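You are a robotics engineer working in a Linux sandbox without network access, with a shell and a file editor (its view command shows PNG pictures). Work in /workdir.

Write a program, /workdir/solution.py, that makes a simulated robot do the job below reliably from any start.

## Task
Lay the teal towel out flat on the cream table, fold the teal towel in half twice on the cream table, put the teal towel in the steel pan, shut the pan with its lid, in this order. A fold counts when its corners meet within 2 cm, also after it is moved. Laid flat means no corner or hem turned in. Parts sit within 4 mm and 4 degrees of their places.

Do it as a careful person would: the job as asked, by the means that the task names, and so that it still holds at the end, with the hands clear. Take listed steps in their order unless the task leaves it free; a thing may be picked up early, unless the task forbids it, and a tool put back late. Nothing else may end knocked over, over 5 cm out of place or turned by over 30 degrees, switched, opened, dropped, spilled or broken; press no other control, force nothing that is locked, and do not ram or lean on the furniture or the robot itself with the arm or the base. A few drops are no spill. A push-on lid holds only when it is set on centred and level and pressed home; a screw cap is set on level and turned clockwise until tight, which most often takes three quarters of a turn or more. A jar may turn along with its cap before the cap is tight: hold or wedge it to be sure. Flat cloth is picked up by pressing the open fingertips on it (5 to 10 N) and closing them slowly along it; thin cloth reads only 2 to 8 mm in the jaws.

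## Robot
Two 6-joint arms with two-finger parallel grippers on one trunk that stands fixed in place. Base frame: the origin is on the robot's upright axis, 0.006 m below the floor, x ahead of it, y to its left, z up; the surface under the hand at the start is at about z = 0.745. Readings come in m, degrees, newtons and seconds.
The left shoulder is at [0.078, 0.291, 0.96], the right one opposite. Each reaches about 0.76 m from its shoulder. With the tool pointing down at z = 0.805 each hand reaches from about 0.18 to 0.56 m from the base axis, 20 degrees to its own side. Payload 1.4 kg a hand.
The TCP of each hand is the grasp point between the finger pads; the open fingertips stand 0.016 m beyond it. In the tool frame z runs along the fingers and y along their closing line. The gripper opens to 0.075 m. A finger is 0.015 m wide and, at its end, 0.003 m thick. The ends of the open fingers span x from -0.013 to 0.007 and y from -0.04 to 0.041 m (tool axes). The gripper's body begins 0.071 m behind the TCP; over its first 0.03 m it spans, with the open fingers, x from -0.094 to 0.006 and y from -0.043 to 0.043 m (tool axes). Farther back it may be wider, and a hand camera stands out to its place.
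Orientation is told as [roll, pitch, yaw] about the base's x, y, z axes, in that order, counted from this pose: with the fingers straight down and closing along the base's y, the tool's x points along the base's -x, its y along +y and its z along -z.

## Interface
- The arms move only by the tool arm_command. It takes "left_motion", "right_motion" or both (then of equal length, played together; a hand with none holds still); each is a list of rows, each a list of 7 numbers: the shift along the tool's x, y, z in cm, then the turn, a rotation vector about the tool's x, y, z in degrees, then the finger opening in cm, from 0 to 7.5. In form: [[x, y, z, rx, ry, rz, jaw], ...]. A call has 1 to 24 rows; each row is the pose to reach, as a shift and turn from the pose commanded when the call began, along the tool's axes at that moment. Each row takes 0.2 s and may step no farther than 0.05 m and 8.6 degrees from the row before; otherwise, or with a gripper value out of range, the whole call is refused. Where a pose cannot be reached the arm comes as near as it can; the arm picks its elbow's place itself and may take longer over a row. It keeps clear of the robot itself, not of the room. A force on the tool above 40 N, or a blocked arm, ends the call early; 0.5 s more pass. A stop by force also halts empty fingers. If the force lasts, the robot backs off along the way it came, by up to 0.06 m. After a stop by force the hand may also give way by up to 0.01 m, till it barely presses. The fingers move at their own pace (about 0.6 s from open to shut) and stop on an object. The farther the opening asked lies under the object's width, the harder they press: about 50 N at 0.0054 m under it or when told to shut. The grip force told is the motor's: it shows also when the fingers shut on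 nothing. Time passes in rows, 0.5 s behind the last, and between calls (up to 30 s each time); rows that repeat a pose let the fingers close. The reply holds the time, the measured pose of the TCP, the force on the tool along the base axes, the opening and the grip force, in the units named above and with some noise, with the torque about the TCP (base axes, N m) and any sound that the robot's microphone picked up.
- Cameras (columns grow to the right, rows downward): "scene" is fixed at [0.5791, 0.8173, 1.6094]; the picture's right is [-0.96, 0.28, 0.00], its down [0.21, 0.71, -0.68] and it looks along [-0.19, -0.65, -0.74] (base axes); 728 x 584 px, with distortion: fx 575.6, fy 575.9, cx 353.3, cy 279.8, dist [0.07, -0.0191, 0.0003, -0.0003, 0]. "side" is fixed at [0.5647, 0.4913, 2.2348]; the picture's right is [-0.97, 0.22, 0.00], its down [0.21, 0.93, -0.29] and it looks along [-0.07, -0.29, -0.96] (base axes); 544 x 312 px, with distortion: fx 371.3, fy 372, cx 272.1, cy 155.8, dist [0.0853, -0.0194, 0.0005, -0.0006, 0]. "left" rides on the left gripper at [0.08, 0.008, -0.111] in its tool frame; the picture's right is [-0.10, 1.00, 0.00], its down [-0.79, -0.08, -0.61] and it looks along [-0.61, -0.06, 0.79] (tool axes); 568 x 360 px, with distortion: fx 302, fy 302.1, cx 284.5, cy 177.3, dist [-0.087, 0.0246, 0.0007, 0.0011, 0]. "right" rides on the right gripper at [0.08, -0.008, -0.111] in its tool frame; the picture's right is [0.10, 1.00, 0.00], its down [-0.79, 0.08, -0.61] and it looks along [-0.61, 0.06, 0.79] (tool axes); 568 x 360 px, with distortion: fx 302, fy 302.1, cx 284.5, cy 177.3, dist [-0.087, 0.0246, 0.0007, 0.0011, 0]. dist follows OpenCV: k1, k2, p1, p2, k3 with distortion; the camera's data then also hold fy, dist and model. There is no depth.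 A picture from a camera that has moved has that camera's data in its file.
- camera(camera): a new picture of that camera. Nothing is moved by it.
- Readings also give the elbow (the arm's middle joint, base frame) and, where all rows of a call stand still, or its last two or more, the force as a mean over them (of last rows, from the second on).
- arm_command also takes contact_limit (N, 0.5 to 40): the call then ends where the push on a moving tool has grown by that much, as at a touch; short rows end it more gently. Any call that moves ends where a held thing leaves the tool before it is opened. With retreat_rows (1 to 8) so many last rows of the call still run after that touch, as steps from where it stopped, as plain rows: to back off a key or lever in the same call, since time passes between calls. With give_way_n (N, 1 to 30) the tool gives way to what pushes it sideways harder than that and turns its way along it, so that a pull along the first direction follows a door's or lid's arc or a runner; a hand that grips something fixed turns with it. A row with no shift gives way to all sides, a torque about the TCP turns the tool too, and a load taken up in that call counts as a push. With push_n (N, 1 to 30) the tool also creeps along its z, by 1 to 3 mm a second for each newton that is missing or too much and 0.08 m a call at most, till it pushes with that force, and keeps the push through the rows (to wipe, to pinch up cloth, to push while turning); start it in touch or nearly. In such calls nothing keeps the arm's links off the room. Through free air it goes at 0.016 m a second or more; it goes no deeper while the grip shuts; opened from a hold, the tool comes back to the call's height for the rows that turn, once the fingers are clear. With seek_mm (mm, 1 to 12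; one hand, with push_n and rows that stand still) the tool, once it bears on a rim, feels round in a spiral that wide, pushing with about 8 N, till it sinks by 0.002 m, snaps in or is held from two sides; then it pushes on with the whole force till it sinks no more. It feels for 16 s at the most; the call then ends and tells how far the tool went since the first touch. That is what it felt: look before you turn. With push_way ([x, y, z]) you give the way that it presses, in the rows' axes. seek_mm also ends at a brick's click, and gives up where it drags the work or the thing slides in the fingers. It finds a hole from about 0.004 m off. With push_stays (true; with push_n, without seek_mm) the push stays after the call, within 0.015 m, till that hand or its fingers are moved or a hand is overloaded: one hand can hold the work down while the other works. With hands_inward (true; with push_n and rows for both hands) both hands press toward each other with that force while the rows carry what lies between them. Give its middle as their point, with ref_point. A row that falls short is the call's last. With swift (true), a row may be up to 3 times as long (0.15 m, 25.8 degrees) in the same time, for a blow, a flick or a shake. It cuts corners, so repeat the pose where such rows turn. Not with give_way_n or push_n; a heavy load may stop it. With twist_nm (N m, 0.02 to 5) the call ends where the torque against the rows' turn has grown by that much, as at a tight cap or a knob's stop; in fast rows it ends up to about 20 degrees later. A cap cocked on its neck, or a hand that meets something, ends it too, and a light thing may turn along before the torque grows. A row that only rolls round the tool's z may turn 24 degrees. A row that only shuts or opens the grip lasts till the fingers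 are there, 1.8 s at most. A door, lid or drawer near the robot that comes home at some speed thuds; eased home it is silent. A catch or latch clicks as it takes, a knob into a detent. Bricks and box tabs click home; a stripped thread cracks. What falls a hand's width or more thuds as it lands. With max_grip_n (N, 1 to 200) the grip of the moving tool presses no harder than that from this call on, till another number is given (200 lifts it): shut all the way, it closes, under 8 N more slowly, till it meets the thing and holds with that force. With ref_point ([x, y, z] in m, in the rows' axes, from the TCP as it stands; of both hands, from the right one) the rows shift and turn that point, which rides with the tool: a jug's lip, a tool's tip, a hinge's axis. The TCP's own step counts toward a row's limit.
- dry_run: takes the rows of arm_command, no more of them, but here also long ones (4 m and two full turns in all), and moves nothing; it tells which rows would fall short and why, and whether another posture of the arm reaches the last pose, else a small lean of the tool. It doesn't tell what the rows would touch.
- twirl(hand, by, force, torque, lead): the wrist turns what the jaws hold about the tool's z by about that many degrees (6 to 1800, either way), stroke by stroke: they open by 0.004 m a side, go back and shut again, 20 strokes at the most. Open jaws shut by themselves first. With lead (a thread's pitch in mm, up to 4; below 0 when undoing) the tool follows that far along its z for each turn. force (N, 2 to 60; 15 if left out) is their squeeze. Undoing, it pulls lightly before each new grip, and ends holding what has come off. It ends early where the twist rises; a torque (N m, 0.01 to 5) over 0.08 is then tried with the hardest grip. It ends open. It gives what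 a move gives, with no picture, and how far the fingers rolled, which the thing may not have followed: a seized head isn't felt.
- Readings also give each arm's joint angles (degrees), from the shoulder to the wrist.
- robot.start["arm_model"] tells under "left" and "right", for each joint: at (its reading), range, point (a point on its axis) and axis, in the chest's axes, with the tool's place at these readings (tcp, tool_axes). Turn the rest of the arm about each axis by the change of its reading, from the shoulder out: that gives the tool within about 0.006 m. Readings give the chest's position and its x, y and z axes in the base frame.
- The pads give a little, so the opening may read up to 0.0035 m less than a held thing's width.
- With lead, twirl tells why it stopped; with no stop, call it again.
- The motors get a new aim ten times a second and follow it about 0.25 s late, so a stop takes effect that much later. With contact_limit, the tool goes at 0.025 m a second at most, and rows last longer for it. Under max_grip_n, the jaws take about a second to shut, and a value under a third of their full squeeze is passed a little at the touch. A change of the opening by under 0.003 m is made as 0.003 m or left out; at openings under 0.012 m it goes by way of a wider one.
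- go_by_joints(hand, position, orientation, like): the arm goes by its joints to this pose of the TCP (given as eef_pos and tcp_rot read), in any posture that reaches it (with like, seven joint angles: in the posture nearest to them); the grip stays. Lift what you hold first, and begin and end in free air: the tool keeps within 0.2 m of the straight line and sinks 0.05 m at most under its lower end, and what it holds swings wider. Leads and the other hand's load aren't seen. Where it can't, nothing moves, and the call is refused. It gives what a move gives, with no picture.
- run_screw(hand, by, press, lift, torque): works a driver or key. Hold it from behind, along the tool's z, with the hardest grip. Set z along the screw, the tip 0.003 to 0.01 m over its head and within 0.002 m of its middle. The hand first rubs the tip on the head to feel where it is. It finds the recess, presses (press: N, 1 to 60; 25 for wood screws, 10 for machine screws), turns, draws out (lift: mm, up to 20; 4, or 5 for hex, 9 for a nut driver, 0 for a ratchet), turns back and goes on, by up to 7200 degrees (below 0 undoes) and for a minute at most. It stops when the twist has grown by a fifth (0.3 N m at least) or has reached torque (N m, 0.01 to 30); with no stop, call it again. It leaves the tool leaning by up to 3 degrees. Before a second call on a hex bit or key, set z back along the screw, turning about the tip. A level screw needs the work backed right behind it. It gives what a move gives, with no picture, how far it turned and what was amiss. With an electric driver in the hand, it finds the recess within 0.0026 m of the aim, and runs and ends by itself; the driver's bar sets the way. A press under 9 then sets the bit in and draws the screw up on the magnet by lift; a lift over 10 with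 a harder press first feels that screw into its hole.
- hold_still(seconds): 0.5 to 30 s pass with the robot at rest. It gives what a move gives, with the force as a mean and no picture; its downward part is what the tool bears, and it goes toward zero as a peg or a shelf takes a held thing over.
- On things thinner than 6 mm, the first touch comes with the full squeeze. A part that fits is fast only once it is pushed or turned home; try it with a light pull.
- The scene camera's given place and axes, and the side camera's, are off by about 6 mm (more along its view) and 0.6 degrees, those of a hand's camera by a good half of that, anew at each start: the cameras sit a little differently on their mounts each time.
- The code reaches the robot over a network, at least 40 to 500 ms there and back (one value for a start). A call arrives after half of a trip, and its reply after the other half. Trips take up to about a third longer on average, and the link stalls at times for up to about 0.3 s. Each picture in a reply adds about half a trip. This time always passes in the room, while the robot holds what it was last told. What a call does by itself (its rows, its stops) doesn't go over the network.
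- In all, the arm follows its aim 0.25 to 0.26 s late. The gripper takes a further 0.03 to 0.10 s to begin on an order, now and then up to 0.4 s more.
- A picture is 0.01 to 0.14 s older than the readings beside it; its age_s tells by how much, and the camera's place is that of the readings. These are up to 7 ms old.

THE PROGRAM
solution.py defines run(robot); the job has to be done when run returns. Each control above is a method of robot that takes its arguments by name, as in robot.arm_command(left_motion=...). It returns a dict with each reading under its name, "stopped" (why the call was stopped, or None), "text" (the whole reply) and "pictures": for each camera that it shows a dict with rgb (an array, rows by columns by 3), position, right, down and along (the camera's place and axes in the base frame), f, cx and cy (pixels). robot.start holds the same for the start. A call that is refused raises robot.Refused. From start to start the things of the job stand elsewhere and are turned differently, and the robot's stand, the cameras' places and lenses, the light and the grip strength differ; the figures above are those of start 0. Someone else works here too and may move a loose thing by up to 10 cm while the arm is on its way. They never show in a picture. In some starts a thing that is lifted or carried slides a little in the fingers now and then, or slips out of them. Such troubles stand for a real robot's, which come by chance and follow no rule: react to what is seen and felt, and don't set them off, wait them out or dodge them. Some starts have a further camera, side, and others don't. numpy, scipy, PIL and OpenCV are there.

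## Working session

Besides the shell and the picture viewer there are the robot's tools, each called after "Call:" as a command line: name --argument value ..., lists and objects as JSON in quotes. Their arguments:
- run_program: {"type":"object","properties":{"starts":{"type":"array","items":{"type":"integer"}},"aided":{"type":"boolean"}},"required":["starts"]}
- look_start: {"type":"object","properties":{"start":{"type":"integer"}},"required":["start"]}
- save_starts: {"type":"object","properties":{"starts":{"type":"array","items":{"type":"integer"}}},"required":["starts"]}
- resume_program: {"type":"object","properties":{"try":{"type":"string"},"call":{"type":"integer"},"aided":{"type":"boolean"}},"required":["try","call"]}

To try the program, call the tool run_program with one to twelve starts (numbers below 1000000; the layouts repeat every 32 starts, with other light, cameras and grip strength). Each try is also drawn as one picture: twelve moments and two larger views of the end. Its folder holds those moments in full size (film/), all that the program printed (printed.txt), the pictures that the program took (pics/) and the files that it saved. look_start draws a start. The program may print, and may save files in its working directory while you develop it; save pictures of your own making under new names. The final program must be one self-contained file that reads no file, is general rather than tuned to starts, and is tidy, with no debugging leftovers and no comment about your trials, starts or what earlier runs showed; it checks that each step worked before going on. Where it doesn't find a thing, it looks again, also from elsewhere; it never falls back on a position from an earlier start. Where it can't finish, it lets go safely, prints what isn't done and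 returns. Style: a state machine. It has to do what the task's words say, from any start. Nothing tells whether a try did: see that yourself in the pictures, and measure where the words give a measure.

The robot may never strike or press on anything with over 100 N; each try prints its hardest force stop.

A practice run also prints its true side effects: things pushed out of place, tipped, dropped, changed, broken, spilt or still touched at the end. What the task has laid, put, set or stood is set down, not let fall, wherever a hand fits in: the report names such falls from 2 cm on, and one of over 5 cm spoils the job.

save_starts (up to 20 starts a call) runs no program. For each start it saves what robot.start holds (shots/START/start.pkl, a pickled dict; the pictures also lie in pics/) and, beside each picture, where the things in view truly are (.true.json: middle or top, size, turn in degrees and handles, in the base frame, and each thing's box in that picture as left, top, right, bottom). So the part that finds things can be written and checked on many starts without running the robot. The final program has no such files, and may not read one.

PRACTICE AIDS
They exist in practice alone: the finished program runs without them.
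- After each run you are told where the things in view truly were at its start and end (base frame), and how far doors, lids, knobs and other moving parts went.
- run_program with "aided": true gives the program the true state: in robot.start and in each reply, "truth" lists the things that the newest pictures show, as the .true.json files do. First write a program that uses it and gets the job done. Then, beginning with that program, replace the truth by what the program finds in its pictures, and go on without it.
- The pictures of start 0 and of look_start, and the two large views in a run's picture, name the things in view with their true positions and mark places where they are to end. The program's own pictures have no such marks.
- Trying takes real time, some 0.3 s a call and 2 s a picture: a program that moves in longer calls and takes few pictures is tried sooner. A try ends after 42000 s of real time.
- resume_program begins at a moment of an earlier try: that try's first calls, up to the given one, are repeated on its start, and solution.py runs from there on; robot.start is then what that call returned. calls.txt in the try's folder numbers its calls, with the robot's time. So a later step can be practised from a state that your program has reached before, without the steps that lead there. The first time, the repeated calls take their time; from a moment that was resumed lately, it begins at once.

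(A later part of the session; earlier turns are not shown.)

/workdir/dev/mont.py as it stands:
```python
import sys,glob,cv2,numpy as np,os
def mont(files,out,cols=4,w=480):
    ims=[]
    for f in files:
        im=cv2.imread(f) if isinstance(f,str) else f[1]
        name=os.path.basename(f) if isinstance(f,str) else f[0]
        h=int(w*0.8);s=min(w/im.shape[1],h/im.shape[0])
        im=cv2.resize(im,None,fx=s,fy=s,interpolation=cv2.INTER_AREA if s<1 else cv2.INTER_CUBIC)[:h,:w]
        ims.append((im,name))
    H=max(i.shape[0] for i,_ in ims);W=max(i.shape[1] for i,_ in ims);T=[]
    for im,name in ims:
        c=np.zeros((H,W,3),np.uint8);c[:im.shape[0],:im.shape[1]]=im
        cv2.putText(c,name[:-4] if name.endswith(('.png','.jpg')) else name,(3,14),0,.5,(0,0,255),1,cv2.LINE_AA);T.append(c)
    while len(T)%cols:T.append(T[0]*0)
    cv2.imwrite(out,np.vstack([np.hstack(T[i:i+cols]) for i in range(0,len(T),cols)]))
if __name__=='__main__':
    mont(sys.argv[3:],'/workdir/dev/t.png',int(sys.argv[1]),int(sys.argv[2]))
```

```bash
cd /workdir && cat src/70_cloth.py src/72_bundle.py
```

```text
# ---------------------------------------------------------------- handling cloth

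def finger_pose(point, axes, out, jaw):
    """The pose that has the tip of the finger on the side out at the point."""
    return tip_pose(point, axes).shifted(-axes[:, 1] * np.sign(axes[:2, 1] @ out) * (jaw / 2 + 0.003))


@dataclass
class EndGrip:
    """A grip across an end (1 the left one, -1 the right one) of the doubled towel, near its open corner."""
    hand: str
    end: int
    lean: float
    sweep: float  # how far inward of the edge the outer finger ends

    TILT, FROM_CORNER = 28, 0.048

    def axes(self, out_angle, tilt):
        """For an end that points that way; tilt (degrees) points the fingers into the towel."""
        return tool_axes(out_angle - self.end * np.pi / 2, self.lean, -self.end * tilt * DEG)

    def closing(self, edge, out, z):
        """The poses through which the outer finger sweeps the table while the fingers close."""
        return [finger_pose(at_height(edge + out * beyond, z), self.axes(bearing(out), tilt), out, jaw)
                for beyond, tilt, jaw in np.linspace((0.012, self.TILT, JAW_OPEN), (-self.sweep, self.TILT, 0.0), 9)]


class Hands:
    """Pinching, carrying and letting go of cloth."""

    PINCH_JAW, HOVER, SQUEEZE = 0.045, 0.09, 40
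    FIRM, THICK = 0.0022, 0.0068  # openings: of a sure pinch, of a wad

    def __init__(self, body, scene):
        self.body, self.scene = body, scene
        self.corner_yaw = dict.fromkeys(HANDS, np.pi)  # each hand's yaw, from the way in which its corner points

    def fits(self, hand, pose, jaw):
        return (all(self.body.reaches(hand, pose.shifted(UP * rise)) for rise in (-0.015, 0.04))
                and self.scene.gap_to_things(pose, jaw) > 0.006)

    def grip_pose(self, hand, spot, yaw, freedom=90):
        """A pose with both fingertips on the spot, as near to that yaw, or else to its opposite, as can be."""
        point = at_height(spot, self.scene.floor(spot))
        options = itertools.product((0, 180), range(-freedom, freedom + 1, 15), range(-32, 41, 4))
        for flip, swerve, lean in sorted(options, key=lambda o: 0.1 * o[0] + abs(o[1]) + 2.5 * abs(o[2])):
            pose = tip_pose(point, tool_axes(yaw + (flip + swerve) * DEG, lean * DEG))
            if self.fits(hand, pose, self.PINCH_JAW) and all(
                    self.body.has_room(hand, pose.shifted(-back * pose.axes[:, 2])) for back in (0, self.HOVER)):
                return pose
        raise StepFailed("a part of the towel is out of reach")

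    def gets_at(self, hand, spot):
        point, yaw = at_height(spot, self.scene.floor(spot)), bearing(spot - SHOULDER[hand][:2])
        return any(self.fits(hand, tip_pose(point, tool_axes(yaw, lean * DEG)), self.PINCH_JAW) for lean in range(-32, 41, 8))

    def hover(self, hand, grip, height=CLOTH):
        """Bring the open hand over a grip, and see the towel from there."""
        spot = grip.to_base(TIP)
        self.body.go_to(hand, grip.shifted(-self.HOVER * grip.axes[:, 2]), JAW_OPEN)
        return Outline([self.body.look(hand)], spot[2] + height - CLOTH / 2, spot, 0.3)

    def press(self, hand, poses, jaw, force=8, squeeze=SQUEEZE):
        """Press the open fingertips on the table, shut them slowly while going through the poses, and rise a little."""
        body, grip = self.body, poses[0]
        push = {"push_way": (-grip.axes[2]).tolist(), "max_grip_n": squeeze}
        body.go_to(hand, grip.shifted(UP * 0.04), jaw)
        body.sink(hand, grip, jaw, (0.025, 0.016, 0.008, 0.0))
        body.play({hand: [(None, jaw)] * 4}, push_n=force, **push)
        offset = body.aimed_pose(hand).p - grip.p
        rows = [(pose.shifted(offset), opening) for pose, opening in zip(poses, np.linspace(jaw, 0, len(poses)))][1:]
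        for _ in range(3):
            if body.play({hand: rows}, push_n=force + 6, **push):  # more, so that they don't ride up
                break
            rows = [(None, body.opening(hand) / 2), (None, 0.0), (None, 0.0)]
        self.ease_off(hand, poses[-1].p[2] + 0.025)

    def pinch(self, hand, grip):
        self.press(hand, [grip] * 9, self.PINCH_JAW)
        return self.body.opening(hand) > self.FIRM

    def ease_off(self, hand, z, jaw=0.0):
        """Rise from a press, which has moved the aim down by an unknown way."""
        body = self.body
        goal = Pose(at_height(body.pose(hand).p, z), body.aimed_pose(hand).axes)
        body.aim[hand] = Pose(at_height(body.aim[hand].p, body.read_pose(hand).p[2] - 0.015), body.aim[hand].axes)
        for _ in range(3):
            body.move({hand: [(goal, jaw)]}, 0.4)
            if body.pose(hand).p[2] > z - 0.008:
                break

    def carrying_pose(self, hand, point, yaw, tip_over):
        """As near to that yaw as the wrist turns, and higher than the point if a thing is in the way."""
        radial = bearing(point - SHOULDER[hand])
        axes = turn(tip_over) @ tool_axes(radial + np.clip(wrap(yaw - radial), -100 * DEG, 100 * DEG))
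        for rise in np.arange(0, 0.1, 0.01):
            pose = self.body.reaching_pose(hand, point + UP * rise, axes)
            if self.scene.gap_to_things(pose, 0.05) > 0.008:
                break
        return pose

    def carry(self, ways, speed=0.7, yaws=None, tipping=None):
        """Take the fingertips through points, turning each hand to its yaw by the end.

        The hands are upright, unless tipping gives a rotation vector for each point.
        """
        body, paths = self.body, {}
        for hand, way in ways.items():
            points = refined(np.vstack([body.aimed_pose(hand).to_base(TIP), way]))
            tips = np.zeros_like(points) if tipping is None else refined(np.vstack([np.zeros(3), tipping]))
            radial = bearing(points[[0, -1]] - SHOULDER[hand])
            ends = np.array([body.yaw(hand), body.yaw(hand) if yaws is None else yaws[hand]])
            turning = np.linspace(*(radial + wrap(ends - radial)), len(points) + 1)[1:]
            paths[hand] = [self.carrying_pose(hand, *step) for step in zip(points, turning, tips)]
        self.guide(paths, speed)

    def end_poses(self, grip, steps):
        """The poses for steps of (place, height, way in which the gripped end points, tilt in degrees)."""
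        rows = refined(np.array([np.r_[xy, self.scene.table_z + height, angle, tilt] for xy, height, angle, tilt in steps]))
        return [self.body.reaching_pose(grip.hand, row[:3], grip.axes(*row[3:])) for row in rows]

    def carry_end(self, grip, steps, speed):
        self.guide({grip.hand: self.end_poses(grip, steps)}, speed)

    def guide(self, paths, speed):
        """Go through poses without losing what is held. Where an arm falls short of one, go on to the next."""
        body = self.body
        held = [hand for hand in HANDS if body.holds(hand)]
        while all(paths.values()):
            done = body.move({hand: [(pose, None) for pose in path] for hand, path in paths.items()}, speed)
            if not all(map(body.holds, held)):
                raise StepFailed("something slipped out of the fingers")
            if done:
                return
            if body.readings["stopped"]:
                raise StepFailed("an arm was held up")
            passed = max(np.argmin([length(pose.p - body.pose(hand).p) for pose in path]) for hand, path in paths.items())
            paths = {hand: path[passed + 1:] for hand, path in paths.items()}

    def tighten(self, most):
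        """Part the hands until the towel between them holds them back; gives the span that keeps it just taut."""
        body = self.body
        while True:
            aimed = body.aimed_pose("left").to_base(TIP) - body.aimed_pose("right").to_base(TIP)
            span = length(body.tip("left") - body.tip("right"))
            if length(aimed) > min(most, span + 0.02):
                return span + 0.008
            parted = body.play({hand: [(body.aimed_pose(hand).shifted(SIDE[hand] * 0.007 * unit(aimed)), None)] for hand in HANDS})
            if not parted or not all(map(body.holds, HANDS)):
                raise StepFailed("the towel slipped")

    def let_go(self, aways, jaw=0.05):
        """Open these hands and take each away by its shift."""
        body = self.body
        body.move({hand: [(None, jaw / 2), (None, jaw), (body.aimed_pose(hand).shifted(away / 3), jaw)]
                   for hand, away in aways.items()}, 0.4)
        self.carry({hand: [body.tip(hand) + away * 2 / 3] for hand, away in aways.items()})

    def put_down(self, strokes, first_jaw=0.0, last_jaw=PINCH_JAW):
        """Lower the fingertips onto the cloth, open them there while each hand makes its stroke, and rise."""
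        body, paths = self.body, {}
        for hand, stroke in strokes.items():
            pose = body.aimed_pose(hand)
            sunk = self.scene.floor(body.tip(hand)) - 0.003 - pose.to_base(TIP)[2]
            paths[hand] = [(pose, None)]
            for share in np.linspace(0, 1, 7):
                step, jaw = pose.shifted(at_height(share * stroke, sunk)), np.interp(share, (0, 0.7), (first_jaw, last_jaw))
                paths[hand].append((step if self.scene.gap_to_things(step, jaw) > 0.003 else paths[hand][-1][0], jaw))
        body.play(paths, 0.4)
        body.move({hand: [(path[-1][0].shifted(UP * rise), None) for rise in (0.02, 0.1)] for hand, path in paths.items()}, 0.6)

    def pinch_spot(self, hand, spot):
        grip = self.grip_pose(hand, spot, bearing(spot - SHOULDER[hand][:2]))
        self.hover(hand, grip)
        if not self.pinch(hand, grip):
            raise StepFailed("the fingers didn't get hold of the towel")

    def pinch_tip(self, hand, tip, out):
        """Pinch a corner that sticks out, looking again from just above it; gives the corner as last seen."""
        for inset, twist in ((0.04, 0), (0.047, 0), (0.04, 45), (0.045, 90)):
            for _ in range(3):
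                seen = tip
                tip, out = self.hover(hand, self.grip_pose(hand, tip - out * inset, bearing(-out))).tip(out, tip)
                if length(tip - seen) < 0.02:
                    break
            if self.pinch(hand, self.grip_pose(hand, tip - out * inset, bearing(-out) + twist * DEG)):
                self.corner_yaw[hand] = self.body.yaw(hand) - bearing(out)
                return tip, out
        raise StepFailed("the fingers didn't get hold of a corner")

    def pinch_lone_tip(self, hand, tip, out):
        """As pinch_tip; if other layers come with the corner, draw it out from under them and pinch it anew."""
        tip, out = self.pinch_tip(hand, tip, out)
        if self.body.opening(hand) > self.THICK:
            self.put_down({hand: 0.03 * out}, 0.03)
            tip, out = self.hover(hand, self.grip_pose(hand, tip - 0.02 * out, bearing(-out))).tip(out, tip)
            self.smooth({hand: tip - 0.014 * out}, {hand: 0.05 * out})
            self.pinch_tip(hand, tip + 0.03 * out, out)

    def pinch_middle(self, hand, near, far):
        """Pinch the hem halfway between two corners."""
        along = unit(far - near)
        out = SIDE[hand] * leftward(along)
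        for inset in (0.017, 0.022):
            outline = self.hover(hand, self.grip_pose(hand, (near + far) / 2 - inset * out, bearing(-out), 0))
            near, far = outline.corner(out - along, near), outline.corner(out + along, far)
            spot = outline.edge(out, (near + far) / 2 + 0.0025 * along) - inset * out
            if self.pinch(hand, self.grip_pose(hand, spot, bearing(-out), 0)):
                return
        raise StepFailed("the fingers didn't get hold of a hem")

    def smooth(self, spots, strokes):
        """Set the fingertips on these spots of the towel and draw them along."""
        for hand, spot in spots.items():
            grip = self.grip_pose(hand, spot, bearing(spot - SHOULDER[hand][:2]))
            self.body.go_to(hand, grip.shifted(UP * 0.04), 0.01)
        self.put_down(strokes, 0.01, 0.01)

    def can_take(self, grip, edge, out):
        return all(self.fits(grip.hand, pose, JAW_OPEN) for pose in grip.closing(edge, out, self.scene.table_z)[::8])

    def can_lay(self, grip, place, height, angle, tilt):
        return self.fits(grip.hand, tip_pose(at_height(place, self.scene.table_z + height), grip.axes(angle, tilt)), 0.04)

    def take_end(self, grip, corner, out):
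        """Close the fingers across an end, one under both layers and one on top; gives the corner and the edge as seen."""
        body, hand, inward = self.body, grip.hand, grip.end * leftward(out)
        spot = at_height(corner + inward * grip.FROM_CORNER, self.scene.table_z)
        outline = self.hover(hand, tip_pose(spot, grip.axes(bearing(out), 0)), 1.4 * CLOTH)
        corner = outline.corner(out - inward, corner)
        edge = outline.edge(out, corner + inward * grip.FROM_CORNER)
        self.press(hand, grip.closing(edge, out, spot[2]), JAW_OPEN, 6)
        dbg("took 2", body.opening(hand))
        if not 0.0032 < body.opening(hand) < self.THICK:
            self.drop_end(hand, out)
            raise StepFailed("the fingers didn't get hold of both layers")
        return corner, edge

    def drop_end(self, hand, out):
        self.let_go({hand: at_height(0.045 * out, 0.06)})

    def release(self, hand, way, steps, jaw):
        """Open the fingers, and take them through steps of (distance that way, rise)."""
        pose = self.body.aimed_pose(hand)
        self.body.move({hand: [(pose.shifted(at_height(ahead * way, rise)), jaw) for ahead, rise in steps]}, 0.25)
        self.carry({hand: [self.body.tip(hand) + UP * 0.05]})


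# ---------------------------------------------------------------- handling the twice folded towel

@dataclass
class CornerGrip:
    """The fingers squeeze the open corner from both sides into a ridge, which keeps its layers together.

    The x axis of the towel's place points to the hems; the corner is at the left end (1) or at the right one (-1).
    """
    hand: str
    end: int
    facing: int  # 1 if the hand faces the way in which the corner points, else -1
    lean: float  # degrees

    def angle(self, place):
        return place.yaw + self.end * np.pi / 4

    def corner(self, place):
        return place.to_base(np.r_[TOWEL_HALF / 2 * [1, self.end], 0])

    def axes(self, angle, more_lean=0.0):
        return tool_axes(angle + np.pi * (self.facing < 0), self.facing * (self.lean + more_lean) * DEG)

    def pose(self, place, depth=0.033):
        return tip_pose(self.corner(place) - at_height(depth * heading(self.angle(place)), 0), self.axes(self.angle(place)))

    def dragged(self, place, distance, aside):
        """Where the towel ends if the corner is drawn at that angle from its diagonal; it swings in behind."""
        way = bearing(self.corner(place) - place.p) + aside
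        turned = level_pose(place.p, place.p[2], place.yaw + aside * (1 - np.exp(-distance / 0.25)))
        return turned.shifted(self.corner(place) - self.corner(turned) + at_height(distance * heading(way), 0))


class Bundle:
    """Carrying the twice folded towel."""

    # The fingertips on their way down to a place: across, along, height, and their lean and twist in degrees.
    # The towel trails in over the rim, and the last pull goes across; else a corner would stay tucked under.
    LANDING = np.array([(0.015, -0.13, 0.3, 0, 10), (0.015, -0.13, 0.17, 0, 10), (-0.005, -0.06, 0.142, 0, 10),
                        (-0.04, 0.02, 0.11, 0, 15), (-0.014, 0.047, 0.085, 0, 18), (0.03, 0.075, 0.055, 0, 11),
                        (0.06, 0.097, 0.015, 0, 0)])
    LIFTING = np.array([(0.052, 0.089, 0.02, 0, 0), (0.052, 0.08, 0.06, 0, 0), (0.025, 0.05, 0.15, 0, 0), (0, 0.02, 0.28, 0, 0)])
    SQUEEZE = 15  # newtons; a harder grip leaves the corner crumpled
    FULL, RELEASE_JAW = 0.0115, 0.06

    def __init__(self, body, scene, hands):
        self.body, self.scene, self.hands = body, scene, hands

    def grips(self, hand, end, place):
        """The most upright grip that can be made facing either way."""
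        for facing in (1, -1):
            options = (CornerGrip(hand, end, facing, lean) for lean in sorted(range(-20, 31, 5), key=abs))
            yield from itertools.islice((grip for grip in options if self.hands.fits(hand, grip.pose(place), JAW_OPEN)), 1)

    def poses(self, grip, place, rows):
        return [self.body.reaching_pose(grip.hand, place.to_base([x, grip.end * y, z]),
                                        grip.axes(grip.angle(place) + grip.end * twist * DEG, lean))
                for x, y, z, lean, twist in rows]

    def landing(self, grip, goal):
        """How far the hand has to depart from the best way of laying the towel down there, and its poses."""
        for lean in sorted(range(-50, 51, 5), key=abs):
            with suppress(StepFailed):
                rows = self.LANDING + [0, 0, 0, lean, 0]
                last = self.poses(grip, goal, rows[-1:])[0]
                if self.scene.gap_to_things(last.shifted(-0.012 * UP), self.RELEASE_JAW) > 0.004:
                    departure = length(turn_vector(grip.pose(goal).axes.T @ last.axes)) / DEG
                    return departure + abs(grip.lean), self.poses(grip, goal, np.vstack([rows[:1], refined(rows)]))
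        return np.inf, None

    def stower(self):
        return self.scene.nearer_hand(self.scene.places["pan"].p)

    def plan(self, grips):
        """The best of these grips, the place in the pan, and the poses that lay the towel there; None if none will do."""
        pan = self.scene.places["pan"]
        goals = [level_pose(pan.p, pan.p[2], pan.yaw + half_turn) for half_turn in (0, np.pi)]
        options = [(*self.landing(grip, goal), grip, goal) for grip, goal in itertools.product(grips, goals)]
        cost, poses, grip, goal = min(options, key=lambda option: option[0], default=(np.inf,) * 4)
        return (grip, goal, poses) if cost < 75 else None

    def plan_drag(self, end, place):
        """The grip with which the other hand draws the towel into the stower's reach, and the place where it ends."""
        scene = self.scene
        pulls = sorted(itertools.product(np.arange(0.05, 0.36, 0.02), np.arange(-60, 61, 15) * DEG),
                       key=lambda pull: pull[0] + 0.05 * abs(pull[1]))
        for pull, grip in itertools.product(pulls, list(self.grips(OTHER[self.stower()], end, place))):
            goal = grip.dragged(place, *pull)
            rim = border(goal.p, goal.yaw, TOWEL_HALF / 2)
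            room = min(-outside(scene.table, TABLE_HALF, rim).max(), *(outside(thing, OUTER_HALF, rim).min() for thing in scene.places.values()))
            if room > 0.025 and self.hands.fits(grip.hand, grip.pose(goal), JAW_OPEN) and all(
                    self.plan(self.grips(self.stower(), end, near)) for near in (goal, grip.dragged(place, pull[0] - 0.03, pull[1]))):
                return grip, goal
        raise StepFailed("the folded towel lies out of reach")

    def take(self, grip, place):
        """Get hold of all four layers; gives the towel's place as seen from close by."""
        hands, out = self.hands, heading(grip.angle(place))
        self.body.travel({OTHER[grip.hand]: rest_posture(OTHER[grip.hand], 30 * DEG)})
        for depth in (0.033, 0.036, 0.039):
            expected = grip.corner(place)[:2]
            corner = hands.hover(grip.hand, grip.pose(place), 2.5 * CLOTH).corner(out, expected)
            place = place.shifted(at_height(corner - expected, 0))
            hands.press(grip.hand, [grip.pose(place, depth)] * 13, JAW_OPEN, 4, self.SQUEEZE)
            dbg_end("took", grip, place)
            if self.body.opening(grip.hand) > self.FULL:
                return place
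            self.let_go(grip.hand)
        raise StepFailed("the fingers didn't get hold of all layers")

    def let_go(self, hand):
        self.hands.put_down({hand: np.zeros(2)}, 0.015, self.RELEASE_JAW)

    def drag(self, grip, place, goal):
        place = self.take(grip, place)
        way = [grip.pose(place).towards(grip.pose(goal), share).shifted(UP * 0.018) for share in np.linspace(0, 1, 6)]
        self.hands.guide({grip.hand: way}, 0.3)
        self.let_go(grip.hand)
        dbg_end("off", grip, goal)

    def lift(self, grip, place, over):
        """Raise the towel from its place, and swing it to that pose."""
        poses = self.poses(grip, place, refined(self.LIFTING))
        postures = np.linspace(posture_for(grip.hand, poses[-1]), posture_for(grip.hand, over), 10)[1:]
        self.hands.guide({grip.hand: poses + [forward(grip.hand, posture)[0] for posture in postures]}, 0.4)

    def lay(self, hand, poses):
        self.hands.guide({hand: poses}, 0.4)
        lost = self.body.opening(hand) < self.FULL - 0.001
        dbg("laid", self.body.opening(hand))
        self.let_go(hand)
        if lost:
            raise StepFailed("a layer slipped out of the fingers")
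```

```bash
cd /workdir && cat src/35_outline.py src/37_stack.py; python3 dev/brief.py 098; cat dev/job.py dev/harness.py
```

```text
# ---------------------------------------------------------------- finding the towel

CLOTH = 0.005


class Outline:
    """Where the towel covers a level plane, as some pictures show it."""

    CELL = 0.002

    def __init__(self, pictures, z, centre, reach, whole=False, beside=None):
        """With whole, only the largest patch counts. With beside, the pan's place, what its walls mirror is left out."""
        self.grid = plan_grid(centre, 0, reach, self.CELL)
        teal = np.zeros(self.grid.shape[:2], bool)
        bare = surely_bare = teal if beside is None else outside(beside, OUTER_HALF, self.grid) < 0
        for picture in pictures:
            pixels = picture.project(at_height(self.grid, z))
            covered = sample(picture.towel, pixels) > 0.5
            free = ~covered & (sample(cv2.dilate(picture.hidden, disc(4)), pixels, 1.0) == 0)
            teal, bare = teal | covered, bare | free
            surely_bare = surely_bare | free & (sample(picture.tealness, pixels) < 0.2)
        teal &= ~surely_bare
        bare &= ~teal
        labels, _ = ndimage.label(cv2.dilate(teal.astype(np.uint8), disc(3)))
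        sizes = np.bincount(labels[teal], minlength=labels.max() + 1)
        self.mask = teal & (sizes[labels] >= max(60, sizes.max() * whole))
        self.cells = self.grid[self.mask]
        self.rim = self.grid[self.mask & ndimage.binary_dilation(bare & ~ndimage.binary_fill_holes(self.mask))]
        self.cut_off = self.grid[self.mask & ndimage.binary_dilation(~teal & ~bare, iterations=2)]
        self.area = len(self.cells) * self.CELL ** 2
        if len(self.rim) < 10:
            raise StepFailed("the towel wasn't seen")

    def around(self, point, radius):
        return self.cells[length(self.cells - point[:2]) < radius]

    def corner(self, out, near=None, radius=0.06):
        """The point that sticks out farthest that way."""
        cells = self.cells if near is None else self.around(near, radius)
        if len(cells) < 40:
            raise StepFailed("the towel isn't where it was expected")
        reach = cells @ unit(out)
        return cells[reach > reach.max() - 0.003].mean(axis=0) + 0.002 * unit(out)

    def tip(self, out, near=None, radius=0.07):
        """A corner, and the way in which it points."""
        for _ in range(2):
            near, radius = self.corner(out, near, radius), 0.045
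            out = unit(near - self.around(near, radius).mean(axis=0))
        return near, out

    def angle_at(self, corner, radius=0.04):
        return 2 * len(self.around(corner, radius)) * (self.CELL / radius) ** 2

    def edge(self, out, near):
        """Where the towel ends, going that way through a point."""
        aside, ahead = ((self.cells - near) @ np.column_stack([leftward(out), out])).T
        ahead = ahead[(np.abs(aside) < 0.01) & (np.abs(ahead) < 0.06)]
        if len(ahead) < 20:
            raise StepFailed("the towel isn't where it was expected")
        return near + out * np.sort(ahead)[-5]


class Shape:
    """An outline taken as a rectangle. Its corners go by (1 far or -1 near, 1 left or -1 right)."""

    def __init__(self, outline, yaw):
        self.outline = outline
        centre, size, angle = cv2.minAreaRect((1000 * outline.cells).astype(np.float32))
        self.centre, self.size = np.array(centre) / 1000, np.sort(size) / 1000
        self.yaw = yaw + wrap((angle + 90 * (size[0] > size[1])) * DEG - yaw, np.pi)
        self.across, self.along = heading(self.yaw), leftward(heading(self.yaw))
        self.corners = {(i, j): outline.corner(i * self.across + j * self.along)
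                        for i, j in ((1, 1), (-1, 1), (-1, -1), (1, -1))}
        self.angles = {key: outline.angle_at(corner) for key, corner in self.corners.items()}
        ring = np.array(list(self.corners.values()))
        following = np.roll(ring, -1, axis=0)
        self.widths, self.lengths = length(following - ring).reshape(2, 2).T
        self.raggedness = np.percentile(segment_distance(outline.rim[:, None], ring, following).min(axis=1), 99)

    def is_neat(self, folds):
        """Whether this is the towel lying flat, after so many folds. Only the far corners are then its own."""
        widths, lengths, area, bluntness, raggedness = (
            ((0.278, 0.32), (0.425, 0.475), 0.124, 122 * DEG, 0.018),
            ((0.105, 0.175), (0.42, 0.475), 0.06, 132 * DEG, 0.025),
            ((0.115, 0.18), (0.19, 0.25), 0.028, 145 * DEG, 0.025))[folds]
        own = [angle for (side, _), angle in self.angles.items() if side == 1 or not folds]
        return (widths[0] < min(self.widths) and self.size[0] < widths[1] and self.outline.area > area
                and lengths[0] < min(self.lengths) and self.size[1] < lengths[1]
                and max(own) < bluntness and self.raggedness < raggedness)

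    def open_hem(self, tried):
        """The long side (1 far, -1 near) that lies best spread out, with both its corners free; None if neither.

        A side counts as worse for each time that it has been tried.
        """
        blunt = (58 if self.outline.area > 0.12 else 36) * DEG

        def flaw(side):
            span = length(self.corners[side, 1] - self.corners[side, -1])
            return max(abs(span - 0.44) / 0.05, *(abs(self.angles[side, j] - 92 * DEG) / blunt for j in (1, -1)))

        sides = [side for side in (-1, 1) if flaw(side) < 1 and tried.count(side) < 2 and self.outline.area > 0.085]
        return min(sides, key=lambda side: flaw(side) + 0.6 * tried.count(side), default=None)


def hem_contrast(picture, z, start, end):
    """How clearly a hem that lies on other cloth shows, roughly along this line."""
    cloth = np.where(cv2.erode(picture.towel, disc(2)) > 0, picture.grey, np.float32(np.nan))
    share, across = np.linspace(0, 1, 50)[:, None, None], leftward(unit(end - start))
    best = 0.0
    for slant in np.arange(-0.03, 0.031, 0.002):
        aside = np.arange(-0.04, 0.04, 0.001)[:, None] + slant * (share - 0.5)
        strip = sample(cloth, picture.project(at_height(start + share * (end - start) + aside * across, z)), np.nan)
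        dips = np.nan_to_num(np.clip(strip[:, :-6] + strip[:, 6:] - 2 * strip[:, 3:-3], -0.25, 0.25))
        best = max(best, dips.mean(axis=0).max())
    return best


# ---------------------------------------------------------------- measuring a fold

def spread(points):
    """The largest distance between any two points."""
    return length(points[:, None] - points).max()


class Stack:
    """Layers that end in a corner, which points between the ways out and side, as one picture shows them."""

    CELL, MARGIN, CLEAR_STEP = 0.001, 0.025, 0.06

    def __init__(self, picture, z, near, out, side, radius=0.05):
        inward = np.arange(-self.MARGIN, 0.075, self.CELL)
        self.out, self.side = out, side
        self.corner = Outline([picture], z, near, radius + 0.07).corner(out + side, near, radius)
        self.grid = self.corner - inward[:, None, None] * side - inward[None, :, None] * out
        pixels = picture.project(at_height(self.grid, z))
        self.cloth, self.grey = sample(picture.towel, pixels) > 0.5, sample(picture.grey, pixels)
        self.cells = self.grid[ndimage.binary_erosion(self.cloth)]
        if len(self.cells) < 1000:
            raise StepFailed("the towel isn't where it was expected")

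    def sticking_out(self, *shares):
        """The outermost corners, seen along ways between side (share 0) and out (share 1)."""
        return self.cells[[np.argmax(self.cells @ (share * self.out + (1 - share) * self.side)) for share in shares]]

    def notch(self):
        """How far to the side other layers stand out beyond the one that shows farthest out."""
        return np.ptp(self.sticking_out(0.15, 0.8) @ self.side)

    def top_corner(self, reach):
        """Where the top layer's two edges meet, no farther in than that; each shows as a step up from its own shadow."""
        score = (self.last_edges(self.cloth, self.grey) + 0.02) * (self.last_edges(self.cloth.T, self.grey.T).T + 0.02)
        count = round((self.MARGIN + reach) / self.CELL)
        return self.grid[np.unravel_index(score[:count, :count].argmax(), (count, count))]

    def corners(self, reach=0.045):
        return np.vstack([self.top_corner(reach), self.sticking_out(0.25, 0.5, 0.75)])

    def last_edges(self, cloth, grey):
        """For each cell, how clearly an edge runs down its column from there, with no other edge farther in."""
        step = np.roll(grey, -2, axis=1) - np.roll(grey, 1, axis=1)
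        step -= np.maximum(ndimage.median_filter(step, (3, 13)), 0)
        step = np.where(np.roll(cloth, 3, axis=1), step / self.CLEAR_STEP, 1.0)
        step = np.clip(np.where(cloth, step, 0), -1.5, 1.5)
        lines = np.max([np.mean([np.roll(step, (-down, -round(slant * down)), axis=(0, 1)) for down in range(2, 24)], axis=0)
                        for slant in np.arange(-0.3, 0.31, 0.075)], axis=0)
        lines = np.interp(lines, (0.2, 0.7, 1.5), (0, 0.8, 1))
        lines[:, 72:] = 0
        return lines * (1 - np.max([np.roll(lines, -shift, axis=1) for shift in range(7, 28)], axis=0))
33: cal cs cs I(0.28) G t t S.51 flap L@152.38 I(1.0) F1@169 I(4,7) F2@206<2,11>o3.8d14<1,4> I(11) cf<14n4l4c10/11> stow@250 drago15.7(19)(12) I(12) cf<14n6l9c8/12> stow@281o19.5(14)(8) cp(8)<9n6l-c8/8> fetch_lid fetch_lid shut_pan@333 !347:shut free_lid fetch_lid shut_pan@362 check_lid [1, 2, 42] 0.0 tilt 0 GAP 8
34: cal cs I(0.26) G t t S.37 h t t S.38 h t S.42 !264:stretch cs I(0.32) G t S.51 flap !341:grip_pose cs I(0.31) G t S.51 flap L@437.38 I(0.92) sm I(0.95) hem !479:grip_pose cs I(0.95) hem !503:grip_pose cs I(0.95) G t S.44 h t t S.41 h t t S.4 !704:stretch cs I(0.25) G t t S.45 h t
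35: cal cs cs I(0.24) G t t S.41 h t S.42 h t S.48 flap L@252.39 I(1.0) sm I(1.0) hem L@310.38 I(1.0) sm I(1.0) F1@336 I(1,-5) F2@375<6,1>o4.0d12<1,3> I(14) cf<15n5l5c6/14> stow@418 drago14.7(15)(17) I(17) cf<18n2l2c5/17> I(17) G t t S.49 flap L@560.38 I(1.0) F1@578 I(2,8) F2@616<2,1>o4.2d10<1,No> I(15) cf<25n10l10c16/15> I(15) G t t S.48 flap !748:corner cs I(0.32) G t t S.44 h
36: cal cs cs I(0.28) G t t S.47 flap L@151.36 I(0.85) hem L@190.37 I(0.92) sm I(0.93) hem L@241.37 I(1.0) sm I(1.0) F1@266 I(-3,0) F2@304<3,2>o5.2d19<4,No> I(29) cf<14n8l2c9/29> stow@345 drago9.6(20)o6.4(19)o11.2(31) !390:take I(29) G t t S.40 h t S.47 flap L@529.29 !532:lay_out cs I(0.32) G t t S.51 flap !652:corner cs I(0.29) G t t S.51 flap L@765.36 I(0.87) sm I(0.96) hem L@830.37 I(1.0)
37: cal cs cs I(0.26) G t t S.47 flap L@182 !183:guide cs I(0.3) G t t S.48 flap L@317.37 I(1.0) F1@334 I(-3,-5) F2@370<2,3>o14.0 !390:take_end I(-3,-4) G t S.51 flap L@470.37 I(1.0) F1@487 I(-9,0) F2@523<4,1>o4.2d10<2,0> I(18) cf<16n1l2c10/18> stow@567o11.8(17) !591:lay cs I(0.35) G t t S.42 h t t S.41 h t S.41 !786:stretch cs I(0.3) G t t S.51 flap L@897.36 I(0.97)
38: cal cs cs I(0.26) G t t S.48 flap L@160.36 I(0.96) sm I(1.0) F1@185 I(8,0) F2@222<1,3>o4.7d27 !246:fold_again I(9,8) unf L@283.38 I(1.0) F1@299 I(6,-5) F2@337<7,8>o4.3d12<7,No> I(17) cf<13n4l-c35/17> I(17) G t t S.33 h t S.43 h t S.50 flap L@548.36 I(0.96) hem L@618.37 I(1.0) F1@635 I(-3,2) F2@673<4,3>o4.7d27 !697:fold_again I(-1,1) unf L@731.38 I(0.59) G t
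39: cal cs cs I(0.29) G t t t S.45 h t S.52 flap L@239.37 I(1.0) F1@255 I(3,-3) F2@290<2,1>o2.8 !310:take_end I(3,-3) unf L@348.38 I(1.0) F1@364 I(-3,4) F2@401<3,0>o3.8d9<1,7> I(18) cf<23n7l7c30/18> I(18) G t t S.41 h t S.40 h t S.52 flap L@643.38 I(1.0) F1@659 I(-6,9) F2@694<1,9>o4.3d12<18,2> !723:pair_middle I(0,0) G t t S.39 h t S.42 h t S.46 flap
40: cal cs cs I(0.25) G t S.46 flap L@121.39 I(0.99) sm I(1.0) hem L@188.39 I(0.99) F1@206 I(8,8) F2@243<1,9>o4.4d13<1,12> I(18) cf<19n5l8c14/18> I(18) G t S.45 h t S.49 flap L@397.36 I(0.9) sm I(0.97) hem L@471.39 I(1.0) F1@488 I(-8,9) F2@527<11,10>o4.0d15<5,0> I(17) cf<18n4l1c7/17> stow@572 drago14.7(13)(15) I(15) cf<16n3l5c11/15> stow@604o18.4(9)(35) cp(35)<28n16l-c6/35> I(35) G t !660:guide cs I(0.25) G t t S.52 flap
41: cal cs cs I(0.25) G t t S.50 flap L@151.36 I(0.89) sm I(0.95) hem L@199.39 I(1.0) F1@216 I(1,9) F2@251<2,12>o4.2d13<1,3> I(14) cf<14n0l4c12/14> stow@296 drago15.0(9)(14) I(14) cf<15n1l6c5/14> stow@327o17.3(13)(14) cp(14)<15n1l-c13/14> fetch_lid fetch_lid shut_pan@379 check_lid [-1, 1, 42] 0.0 tilt 0 GAP 13
42: cal cs cs I(0.25) G t t S.48 flap L@171.34 I(0.94) hem L@231.37 I(1.0) F1@247 I(8,-8) F2@283<8,3>o12.5 !303:take_end I(8,-6) unf L@340.38 I(1.0) F1@356 I(3,-6) F2@392<6,1>o4.1d13<7,3> I(40) cf<41n17l20c4/40> I(40) G t t S.51 flap L@539.38 I(1.0) F1@556 I(-3,13) F2@592<2,13>o16.5 !612:take_end I(-3,12) unf L@650.39 I(1.0) F1@667 I(0,8) F2@704<2,10>o15.7 !724:take_end I(0,8) unf L@761.39 I(0.62) G t S.51 flap L@858.36 I(0.99) sm
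43: cal cs cs I(0.26) G t t S.45 h t S.51 flap L@186.38 I(1.0) F1@203 I(-3,12) F2@239<4,5>o3.8d8<2,11> I(50) cf<50n26l30c13/50> I(50) G t t S.51 flap L@388.38 I(1.0) F1@404 I(-4,11) F2@440<4,2>o3.8d10<2,10> I(43) cf<44n23l29c11/43> I(43) G t t S.49 flap L@594.40 I(0.67) G t t S.52 flap L@707 !708:guide cs I(0.36) G t t S.43 h t S.45 h t S.49 flap L@910.38 I(1.0) F1@926
44: cal cs cs I(0.28) G t t S.48 flap L@160.36 I(1.0) F1@175 I(11,4) F2@210<2,4>o3.9d13<13,No> I(13) cf<19n12l13c16/13> I(13) G t t S.52 flap L@357.36 I(0.92) hem L@425.39 I(1.0) F1@442 I(1,-13) F2@479<9,3>o4.2d13<11,3> I(13) cf<14n12l1c3/13> stow@524 drago13.7(13)(12) I(12) cf<39n0l1c8/12> I(12) G t t S.40 h t S.41 h t S.44 h t S.45 !759:stretch cs I(0.29) G t t S.45 h

# ======== job harness
import io as _io
JOB=None
def dbg(*a): print('    ',ROBOT.n,*[np.round(x,4).tolist() if isinstance(x,(np.ndarray,float)) else x for x in a])
def mm(v): return np.round(np.asarray(v,float)*1000).astype(int).tolist()
def true_corners(): return np.array(TRUTH['towel']['own_corners']) if 'towel' in TRUTH else np.zeros((4,3))
def truth_line():
    if 'towel' not in TRUTH: return ''
    c=true_corners()-UP*JOB.scene.table_z;d=length(c[:,None,:2]-c[None,:,:2])
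    if d.max()<.08: JOB.z4=c[:,2];k=np.argsort(c[:,2]);return f"GAP {d.max()*1000:.0f} {mm(c[k]-np.r_[c[:,:2].mean(0),0])} at {mm(c[:,:2].mean(0))}"
    if max(d[1,2],d[0,3])<.06: return f"gaps {mm((c[1]-c[2])*np.sign(c[1,2]-c[2,2]))} {mm((c[0]-c[3])*np.sign(c[0,2]-c[3,2]))} at {mm(c[[1,0]])}"
    return f"open {TRUTH['towel']['lies_open']} {mm(c)}"
def err(name,place):
    if name not in TRUTH: return f"{name} {mm(place.p)} {place.yaw/DEG:.1f}"
    T=TRUTH[name];c=np.array(T.get('centre') or T['top']);h={'lid':.02,'pan':.03,'table':0}[name]
    return f"{name} err {mm(place.to_base([0,0,h])-c)} {wrap(place.yaw/DEG-T['yaw']-90*(name=='table'),180):.1f}"
def dbg_lid(tag,place,share,guess): dbg(tag,err('lid',place),f"tilt {np.arccos(min(1,place.axes[2,2]))/DEG:.1f}/{TRUTH.get('lid',{}).get('tilt')} share {share:.2f} z {mm(place.p[2]-JOB.scene.table_z)} guess",err('lid',guess))
def dbg_shape(s): dbg('shape',mm(s.centre),f'yaw {s.yaw/DEG:.0f} area {s.outline.area:.3f}','size',mm(s.size),'w',mm(s.widths),'l',mm(s.lengths),'ang',[round(a/DEG) for a in s.angles.values()],'rag',mm(s.raggedness),'|',truth_line())
def dbg_end(tag,grip,place):
    o=f"o{JOB.body.opening(grip.hand)*1000:.1f}"
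    if 'towel' not in TRUTH: return dbg(tag,o)
    ROBOT.camera(camera=grip.hand);c=place.from_base(true_corners())*[1,grip.end,1];c=c[np.argsort(c[:,2])];d=c-np.r_[c[:,:2].mean(0),0]
    dbg(tag,o,f"GAP {spread(d[:,:2])*1000:.0f}",mm(d),*([mm(place.from_base(np.array(TRUTH['towel']['corners']))*[1,grip.end,1]),mm(TRUTH['towel']['top_z']-place.p[2])] if tag=='off' else []))
def dbg_final():
    if 'lid' in TRUTH: L,P=TRUTH['lid'],TRUTH['pan'];dbg('LID',mm(np.array(L['centre'])-P['centre']),wrap(L['yaw']-P['yaw'],180),'tilt',L['tilt'],truth_line())
class _P(_pk.Pickler):
    def persistent_id(s,o):
        if o is ROBOT: return 'ROBOT'
        if isinstance(o,type) and globals().get(o.__name__) is o and o.__module__==Job.__module__: return o.__name__
class _U(_pk.Unpickler):
    def persistent_load(s,k): return globals()[k]
def snapshot(job):
    import zlib
    for p in job.body.lenses.values(): p.rgb=p.hidden=None
    f=_io.BytesIO();o=job.shape and job.shape.outline
    if o: keep=o.grid,o.mask;o.grid=o.mask=None
    _P(f).dump(job)
    if o: o.grid,o.mask=keep
    with open('snaps.pkl','ab') as g: _pk.dump((ROBOT.n,zlib.compress(f.getvalue())),g)
def _wrap(name):
    fn=getattr(Job,name)
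    def go(self):
        if name in globals().get('STOP_AT',()) or ROBOT.t>globals().get('MAX_T',1500): print(ROBOT.n,'stop at',name);snapshot(self);return State.DONE
        snapshot(self);print(ROBOT.n,f't{ROBOT.t:.0f}',name.upper(),[round(self.body.opening(h)*1000,1) for h in HANDS if self.body.jaw[h]<.002] or '')
        try: nxt=fn(self)
        except StepFailed as e:
            print('   FAILED at',ROBOT.n,' < '.join(f'{f.name}:{f.lineno}' for f in _tb.extract_tb(e.__traceback__)[:0:-1]));raise
        if 'after' in globals(): nxt=after(self,name,nxt)
        if name=='calibrate': dbg(*[err(n,p) for n,p in self.scene.places.items()],err('table',self.scene.table))
        if name=='clear_site': dbg('site',mm(self.site.p[:2]),round(self.site.yaw/DEG),'lid gap',mm(outside(self.site,TOWEL_HALF,border(self.scene.places['lid'].p,self.scene.places['lid'].yaw,OUTER_HALF)).min()))
        if name in('grab','take_tail','take_flap','take_hem','unfold') and 'towel' in TRUTH:
            ROBOT.camera(camera='scene');dbg('held',*[(h[0],int(length(true_corners()-self.body.tip(h)).argmin()),mm(length(true_corners()-self.body.tip(h)).min())) for h in HANDS if self.body.holds(h)])
        return nxt
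    setattr(Job,name,go)
_loc=Scene.locate
def _locate(self,name,pictures):
    old=self.places[name];ok=_loc(self,name,pictures);share=refine_place(pictures,name,self.places[name],(2,))[1];moved=length(old.p-self.places[name].p)
    if self.table is None: return ok
    if not ok or share<.7 or moved>.008 or pictures[0].name!='scene': dbg('locate',pictures[0].name,ok,f'{share:.2f} moved',mm(moved),err(name,self.places[name]))
    return ok
Scene.locate=_locate
@logged
def run(robot):
    global JOB
    for s in State:
        if hasattr(Job,s.name.lower()): _wrap(s.name.lower())
    if 'SNAP' in globals():
        import zlib
        JOB=_U(_io.BytesIO(zlib.decompress(SNAP))).load();JOB.body.wait(.5)
        if 'tweak' in globals(): tweak(JOB)
    else: JOB=Job(robot)
    JOB.run()

def dbg_rel(tag,v,seat):
    if 'lid' not in TRUTH: return dbg(tag,v)
    ROBOT.camera(camera='right');L,P=TRUTH['lid'],TRUTH['pan'];d=np.array(L['centre'])-P['centre']
    dbg(tag,v,f"{mm(d@seat.axes)} {wrap(L['yaw']-P['yaw'],180):.0f} t{L['tilt']}")

def dbg_held(hand,out):
    if 'towel' not in TRUTH: return dbg('held2',JOB.body.opening(hand))
    c=true_corners()-JOB.body.tip(hand);ax=JOB.body.pose(hand).axes;k=np.argsort(length(c))
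    if length(c[k[2]])>.1: k=k[:2];JOB.pair=k[np.argsort(-c[k]@ax[:,2])]
    dbg('held2',f"o{JOB.body.opening(hand)*1000:.1f}",mm(-c[JOB.pair]@ax))


def dbg_pair(corner,out,side,a,low):
    t=''
    if 'towel' in TRUTH:
        c=true_corners();c=c[np.argsort(length(c[:,:2]-corner))[:2]];c=c[np.argsort(c[:,2])][:,:2]-corner;t=mm(np.c_[c@side,c@out])
    dbg('pair',mm(a),low if low is None else mm(low),t)
def dbg_stack(v,shape,end,notch,low,crease):
    t=''
    if 'towel' in TRUTH:
        c=true_corners();c=c[np.argsort(c[:,2])][:,:2];d=c-c[:2].mean(0);t=f"true {mm(spread(c))} {mm(np.c_[d@shape.across,end*d@shape.along])}"
    dbg('stack',f"{mm(v)}n{mm(notch)}l{'-' if low is None else mm(low)}c{mm(crease)}",t)


# ======== development harness (not part of the final program)
import pickle as _pk, sys as _sys, time as _time, traceback as _tb
np.set_printoptions(precision=3, suppress=True, linewidth=220)
TRUTH = {}
class Logged:
    def __init__(s, robot):
        s.r = robot; s.start = robot.start; s.Refused = robot.Refused; s.n = 0; s.t = 0
        s.f = open('calls.pkl', 'wb'); s.keep('start', {}, robot.start)
    def keep(s, name, kw, r):
        for x in r.get('truth') or []: TRUTH[x['name'].split()[-1]] = x
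        s.t = r.get('t', s.t)
        c = dict(r); c['pictures'] = {k: dict(v, rgb=cv2.imencode('.png', v['rgb'])[1]) for k, v in r.get('pictures', {}).items()}
        _pk.dump((name, kw, c), s.f); s.f.flush()
        if r.get('stopped') and 'as was asked' not in r['stopped'] and not ('push_n' in kw and 'left the tool' in r['stopped']): print('   STOP', s.n, r['stopped'].split(';')[0][11:100])
        for k in r:
            if any(w in k for w in ('sound', 'short', 'heard', 'note')): print('   NOTE', s.n, k, r[k])
    def __getattr__(s, name):
        def call(**kw):
            s.n += 1; r = getattr(s.r, name)(**kw); s.keep(name, kw, r); return r
        return call
def logged(fn):
    def go(robot):
        global ROBOT
        out = _sys.stdout; _sys.stdout = open('log.txt', 'w', buffering=1); t0 = _time.time()
        try:
            ROBOT = Logged(robot); fn(ROBOT)
        except Exception:
            _tb.print_exc(file=_sys.stdout); out.write(_tb.format_exc()[-300:])
        finally:
            print('real', round(_time.time() - t0), 'cpu', round(_time.process_time())); _sys.stdout = out
    return go
```

```bash
cd /workdir && cat dev/t55.py dev/t57.py dev/load.py dev/show.py; ls tries 2>/dev/null | tail -5; ls; df -h . | tail -1
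```

```text
exec(open('/workdir/dev/load.py').read())
# collect steep pictures of stacked corners (2 or 4 layers) with truth
out=pickle.load(open('/workdir/dev/corners2.pkl','rb')) if os.path.exists('/workdir/dev/corners2.pkl') else []
for run in sum((runs(k) for k in sys.argv[1:]),[]):
    ns=logs(run,'FOLD_ONCE')
    if not ns or any(o['run']==run for o in out): continue
    job,R=job_at(run,ns[0]);b=job.body;z=job.scene.table_z;T=None;rd=None
    for n,(name,kw,r) in enumerate(R.c):
        T=None
        for x in r.get('truth') or []:
            if 'towel' in x['name']:T=np.array(x['own_corners']);mid=np.array(x['centre']);op=x['lies_open']
            if x['name']=='steel pan':pan=np.array(x.get('centre') or x['top'])
        if 'right_opening' in r: rd=r
        if name!='camera' or kw['camera'] not in HANDS or T is None or n<ns[0] or min(rd[h+'_opening'] for h in HANDS)<.025 or T[:,2].max()>z+.05: continue
        D=length(T[:,None,:2]-T[:,:2])
        groups=[[0,1,2,3]] if D.max()<.06 else [[1,2],[0,3]] if max(D[1,2],D[0,3])<.04 and D[0,1]>.42 and op>.45 else []
        for g in groups:
            C=T[g];C=C[np.argsort(C[:,2])];p=picture_at(R,b,n);d=p.camera.p-C.mean(0);px=p.project(C.mean(0))
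            if not(25<px[0]<543 and 25<px[1]<335) or p.hidden[int(px[1]),int(px[0])] or length(d)>.5: continue
            out.append(dict(run=run,n=n,T=C,mid=mid,z=z,hand=kw['camera'],raw=r['pictures'][kw['camera']],cam=(p.camera.p,p.camera.axes),hidden=np.packbits(p.hidden>0),inpan=length((mid-pan)[:2])<.08,dist=length(d),el=np.arcsin(unit(d)[2])/DEG,az=bearing(d)/DEG))
pickle.dump(out,open('/workdir/dev/corners2.pkl','wb'))
print(len(out),Counter((len(o['T']),o['inpan'],int(o['dist']*20)/20,int(o['el']/15)*15) for o in out).most_common(16))
exec(open('/workdir/dev/t56.py').read())
S=[o for o in O if eval(sys.argv[1])];res=[];mode=sys.argv[2]
for o in S:
    p=pic(o);out,side=frame(o);h=o['z']+(.003 if mode=='notch' else .008 if len(o['T'])==2 else .018);T=o['T'][:,:2]
    try: c=Outline([p],h,T.mean(0),.12).corner(out+side,T.mean(0),.05);s=Stack(p,h,c,out,side)
    except StepFailed: continue
    if mode=='notch': o['m']=s.sticking_out(.15,.8);o['e']=np.ptp(np.array(o['m'])@side);o['g']=(T@side).max()-T[0]@side
    elif mode=='lat': o['m']=s.corners();o['e']=np.ptp(np.array(o['m'])@side);o['g']=(T[0]-T[1])@side
    else: o['m']=s.corners();o['e']=spread(o['m']);o['g']=spread(T)
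    res.append(o)
G=np.array([[o['e'],o['g']] for o in res])*1000
for lo,hi in ((0,3),(3,6),(6,9),(9,12),(12,15),(15,18),(18,21),(21,25),(25,99)): print(lo,hi,':',*np.sort(G[(G[:,0]>=lo-.01)&(G[:,0]<hi-.01),1]).round().astype(int))
res.sort(key=lambda o:-abs(o['e']-max(0,o['g'])))
mont([(f"{o['run'][1:].replace('start','')} {o['n']} {o['e']*1000:.0f}/{o['g']*1000:.0f}",crop(o,o['m'])[...,::-1].copy()) for o in res[:16]],'/workdir/dev/t.png',8,200)
import glob,pickle,json,sys,time
sys.path.insert(0,'/workdir/dev')
from mont import mont
for f in sorted(glob.glob('/workdir/src/*.py')): exec(compile(open(f).read(),f,'exec'))
np.set_printoptions(precision=3,suppress=True,linewidth=200)
SHOTS=sorted(int(f.split('/')[-1]) for f in glob.glob('/workdir/shots/*'))
def shot(s):
    d=pickle.load(open(f'/workdir/shots/{s}/start.pkl','rb'))
    t=json.load(open(f'/workdir/shots/{s}/pics/000_scene.true.json'))['things']
    return d,{x['name'].split()[-1]:x for x in t}
def rpose(d,h): return Pose(np.array(d[h+'_eef_pos']),Rotation.from_euler('xyz',d[h+'_tcp_rot'],degrees=True).as_matrix()@TOOL_DOWN)
def calls(run):
    out=[]
    with open(f'/workdir/runs/{run}/calls.pkl','rb') as f:
        while True:
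            try: out.append(pickle.load(f))
            except EOFError: return out
def decode(r):
    r=dict(r);r['pictures']={k:dict(v,rgb=cv2.imdecode(v['rgb'],1)) for k,v in r['pictures'].items()};return r
class Replay:
    class Refused(Exception):pass
    def __init__(s,run):
        s.c=calls(run);s.n=0;s.truth={};s.start=s.get(0)
    def get(s,n):
        r=decode(s.c[n][2])
        for x in r.get('truth') or []: s.truth[x['name'].split()[-1]]=x
        return r
    def __getattr__(s,name):
        def call(**kw):
            s.n+=1;assert s.c[s.n][0]==name,(s.n,name);return s.get(s.n)
        return call
def picture_at(R,b,n):
    k=n
    while 'left_eef_pos' not in R.c[k][2]:k-=1
    b.readings=R.c[k][2];R.n=n-1;p=b.look(R.c[n][1]['camera']);p.n=n;p.readings=b.readings;return p
import io,zlib,os,re
def snaps(run):
    out={}
    with open(f'/workdir/runs/{run}/snaps.pkl','rb') as f:
        while True:
            try:n,b=pickle.load(f);out[n]=b
            except EOFError:return out
class _U(pickle.Unpickler):
    def persistent_load(s,k): return s.R if k=='ROBOT' else globals()[k]
def job_at(run,n,R=None):
    S=snaps(run);k=max(x for x in S if x<=n);u=_U(io.BytesIO(zlib.decompress(S[k])));u.R=R or Replay(run);u.R.n=k;return u.load(),u.R
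def runs(k): return [os.path.basename(d) for d in sorted(glob.glob(f'/workdir/runs/{k}_*'))]
def logs(run,word): return [int(m.group(1)) for m in re.finditer(r'^ *(\d+) (?:t\d+ )?'+word,open(f'/workdir/runs/{run}/log.txt').read(),re.M)]
def pics(R,b,lo,hi): return [picture_at(R,b,n) for n in range(lo,hi+1) if R.c[n][0]=='camera']
dbg=dbg_lid=dbg_shape=dbg_end=lambda *a:None
exec(open('/workdir/dev/load.py').read())
# usage: show.py cols w run:from-to[:cam] ...
ims=[]
for a in sys.argv[3:]:
    a=a.split(':');C=calls(a[0].replace('_','_start'))
    for part in a[1].split(','):
        lo,hi=(part.split('-')*2)[:2]
        for n in range(int(lo),min(int(hi)+1,len(C))):
            for k,v in C[n][2]['pictures'].items():
                if len(a)>2 and k[0] not in a[2]:continue
                im=cv2.imdecode(v['rgb'],1)[...,::-1]
                if k=='scene' and len(a)>2 and 'z' in a[2]:
                    p=Picture(k,dict(v,rgb=im[...,::-1]));lab,m=ndimage.label(p.towel)
                    if m:
                        r,c=np.nonzero(lab==np.bincount(lab.ravel())[1:].argmax()+1);w=max(130,np.ptp(c)//2+15,int(np.ptp(r)*.63)+15);h=int(w*.8)
                        im=np.pad(im,((300,300),(300,300),(0,0)));y=(r.min()+r.max())//2+300;x=(c.min()+c.max())//2+300;im=im[y-h:y+h,x-w:x+w]
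                if k!='scene' and len(a)>2 and 'c' in a[2]:im=im[10:270,122:447]
                ims.append((f'{a[0]} {n}',np.ascontiguousarray(im)))
mont(ims,'/workdir/dev/t.png',int(sys.argv[1]),int(sys.argv[2]))
__pycache__
dev
pics
runs
shots
solution.py
src
start0
/dev/vda        252G   19G   64G  23% /
```

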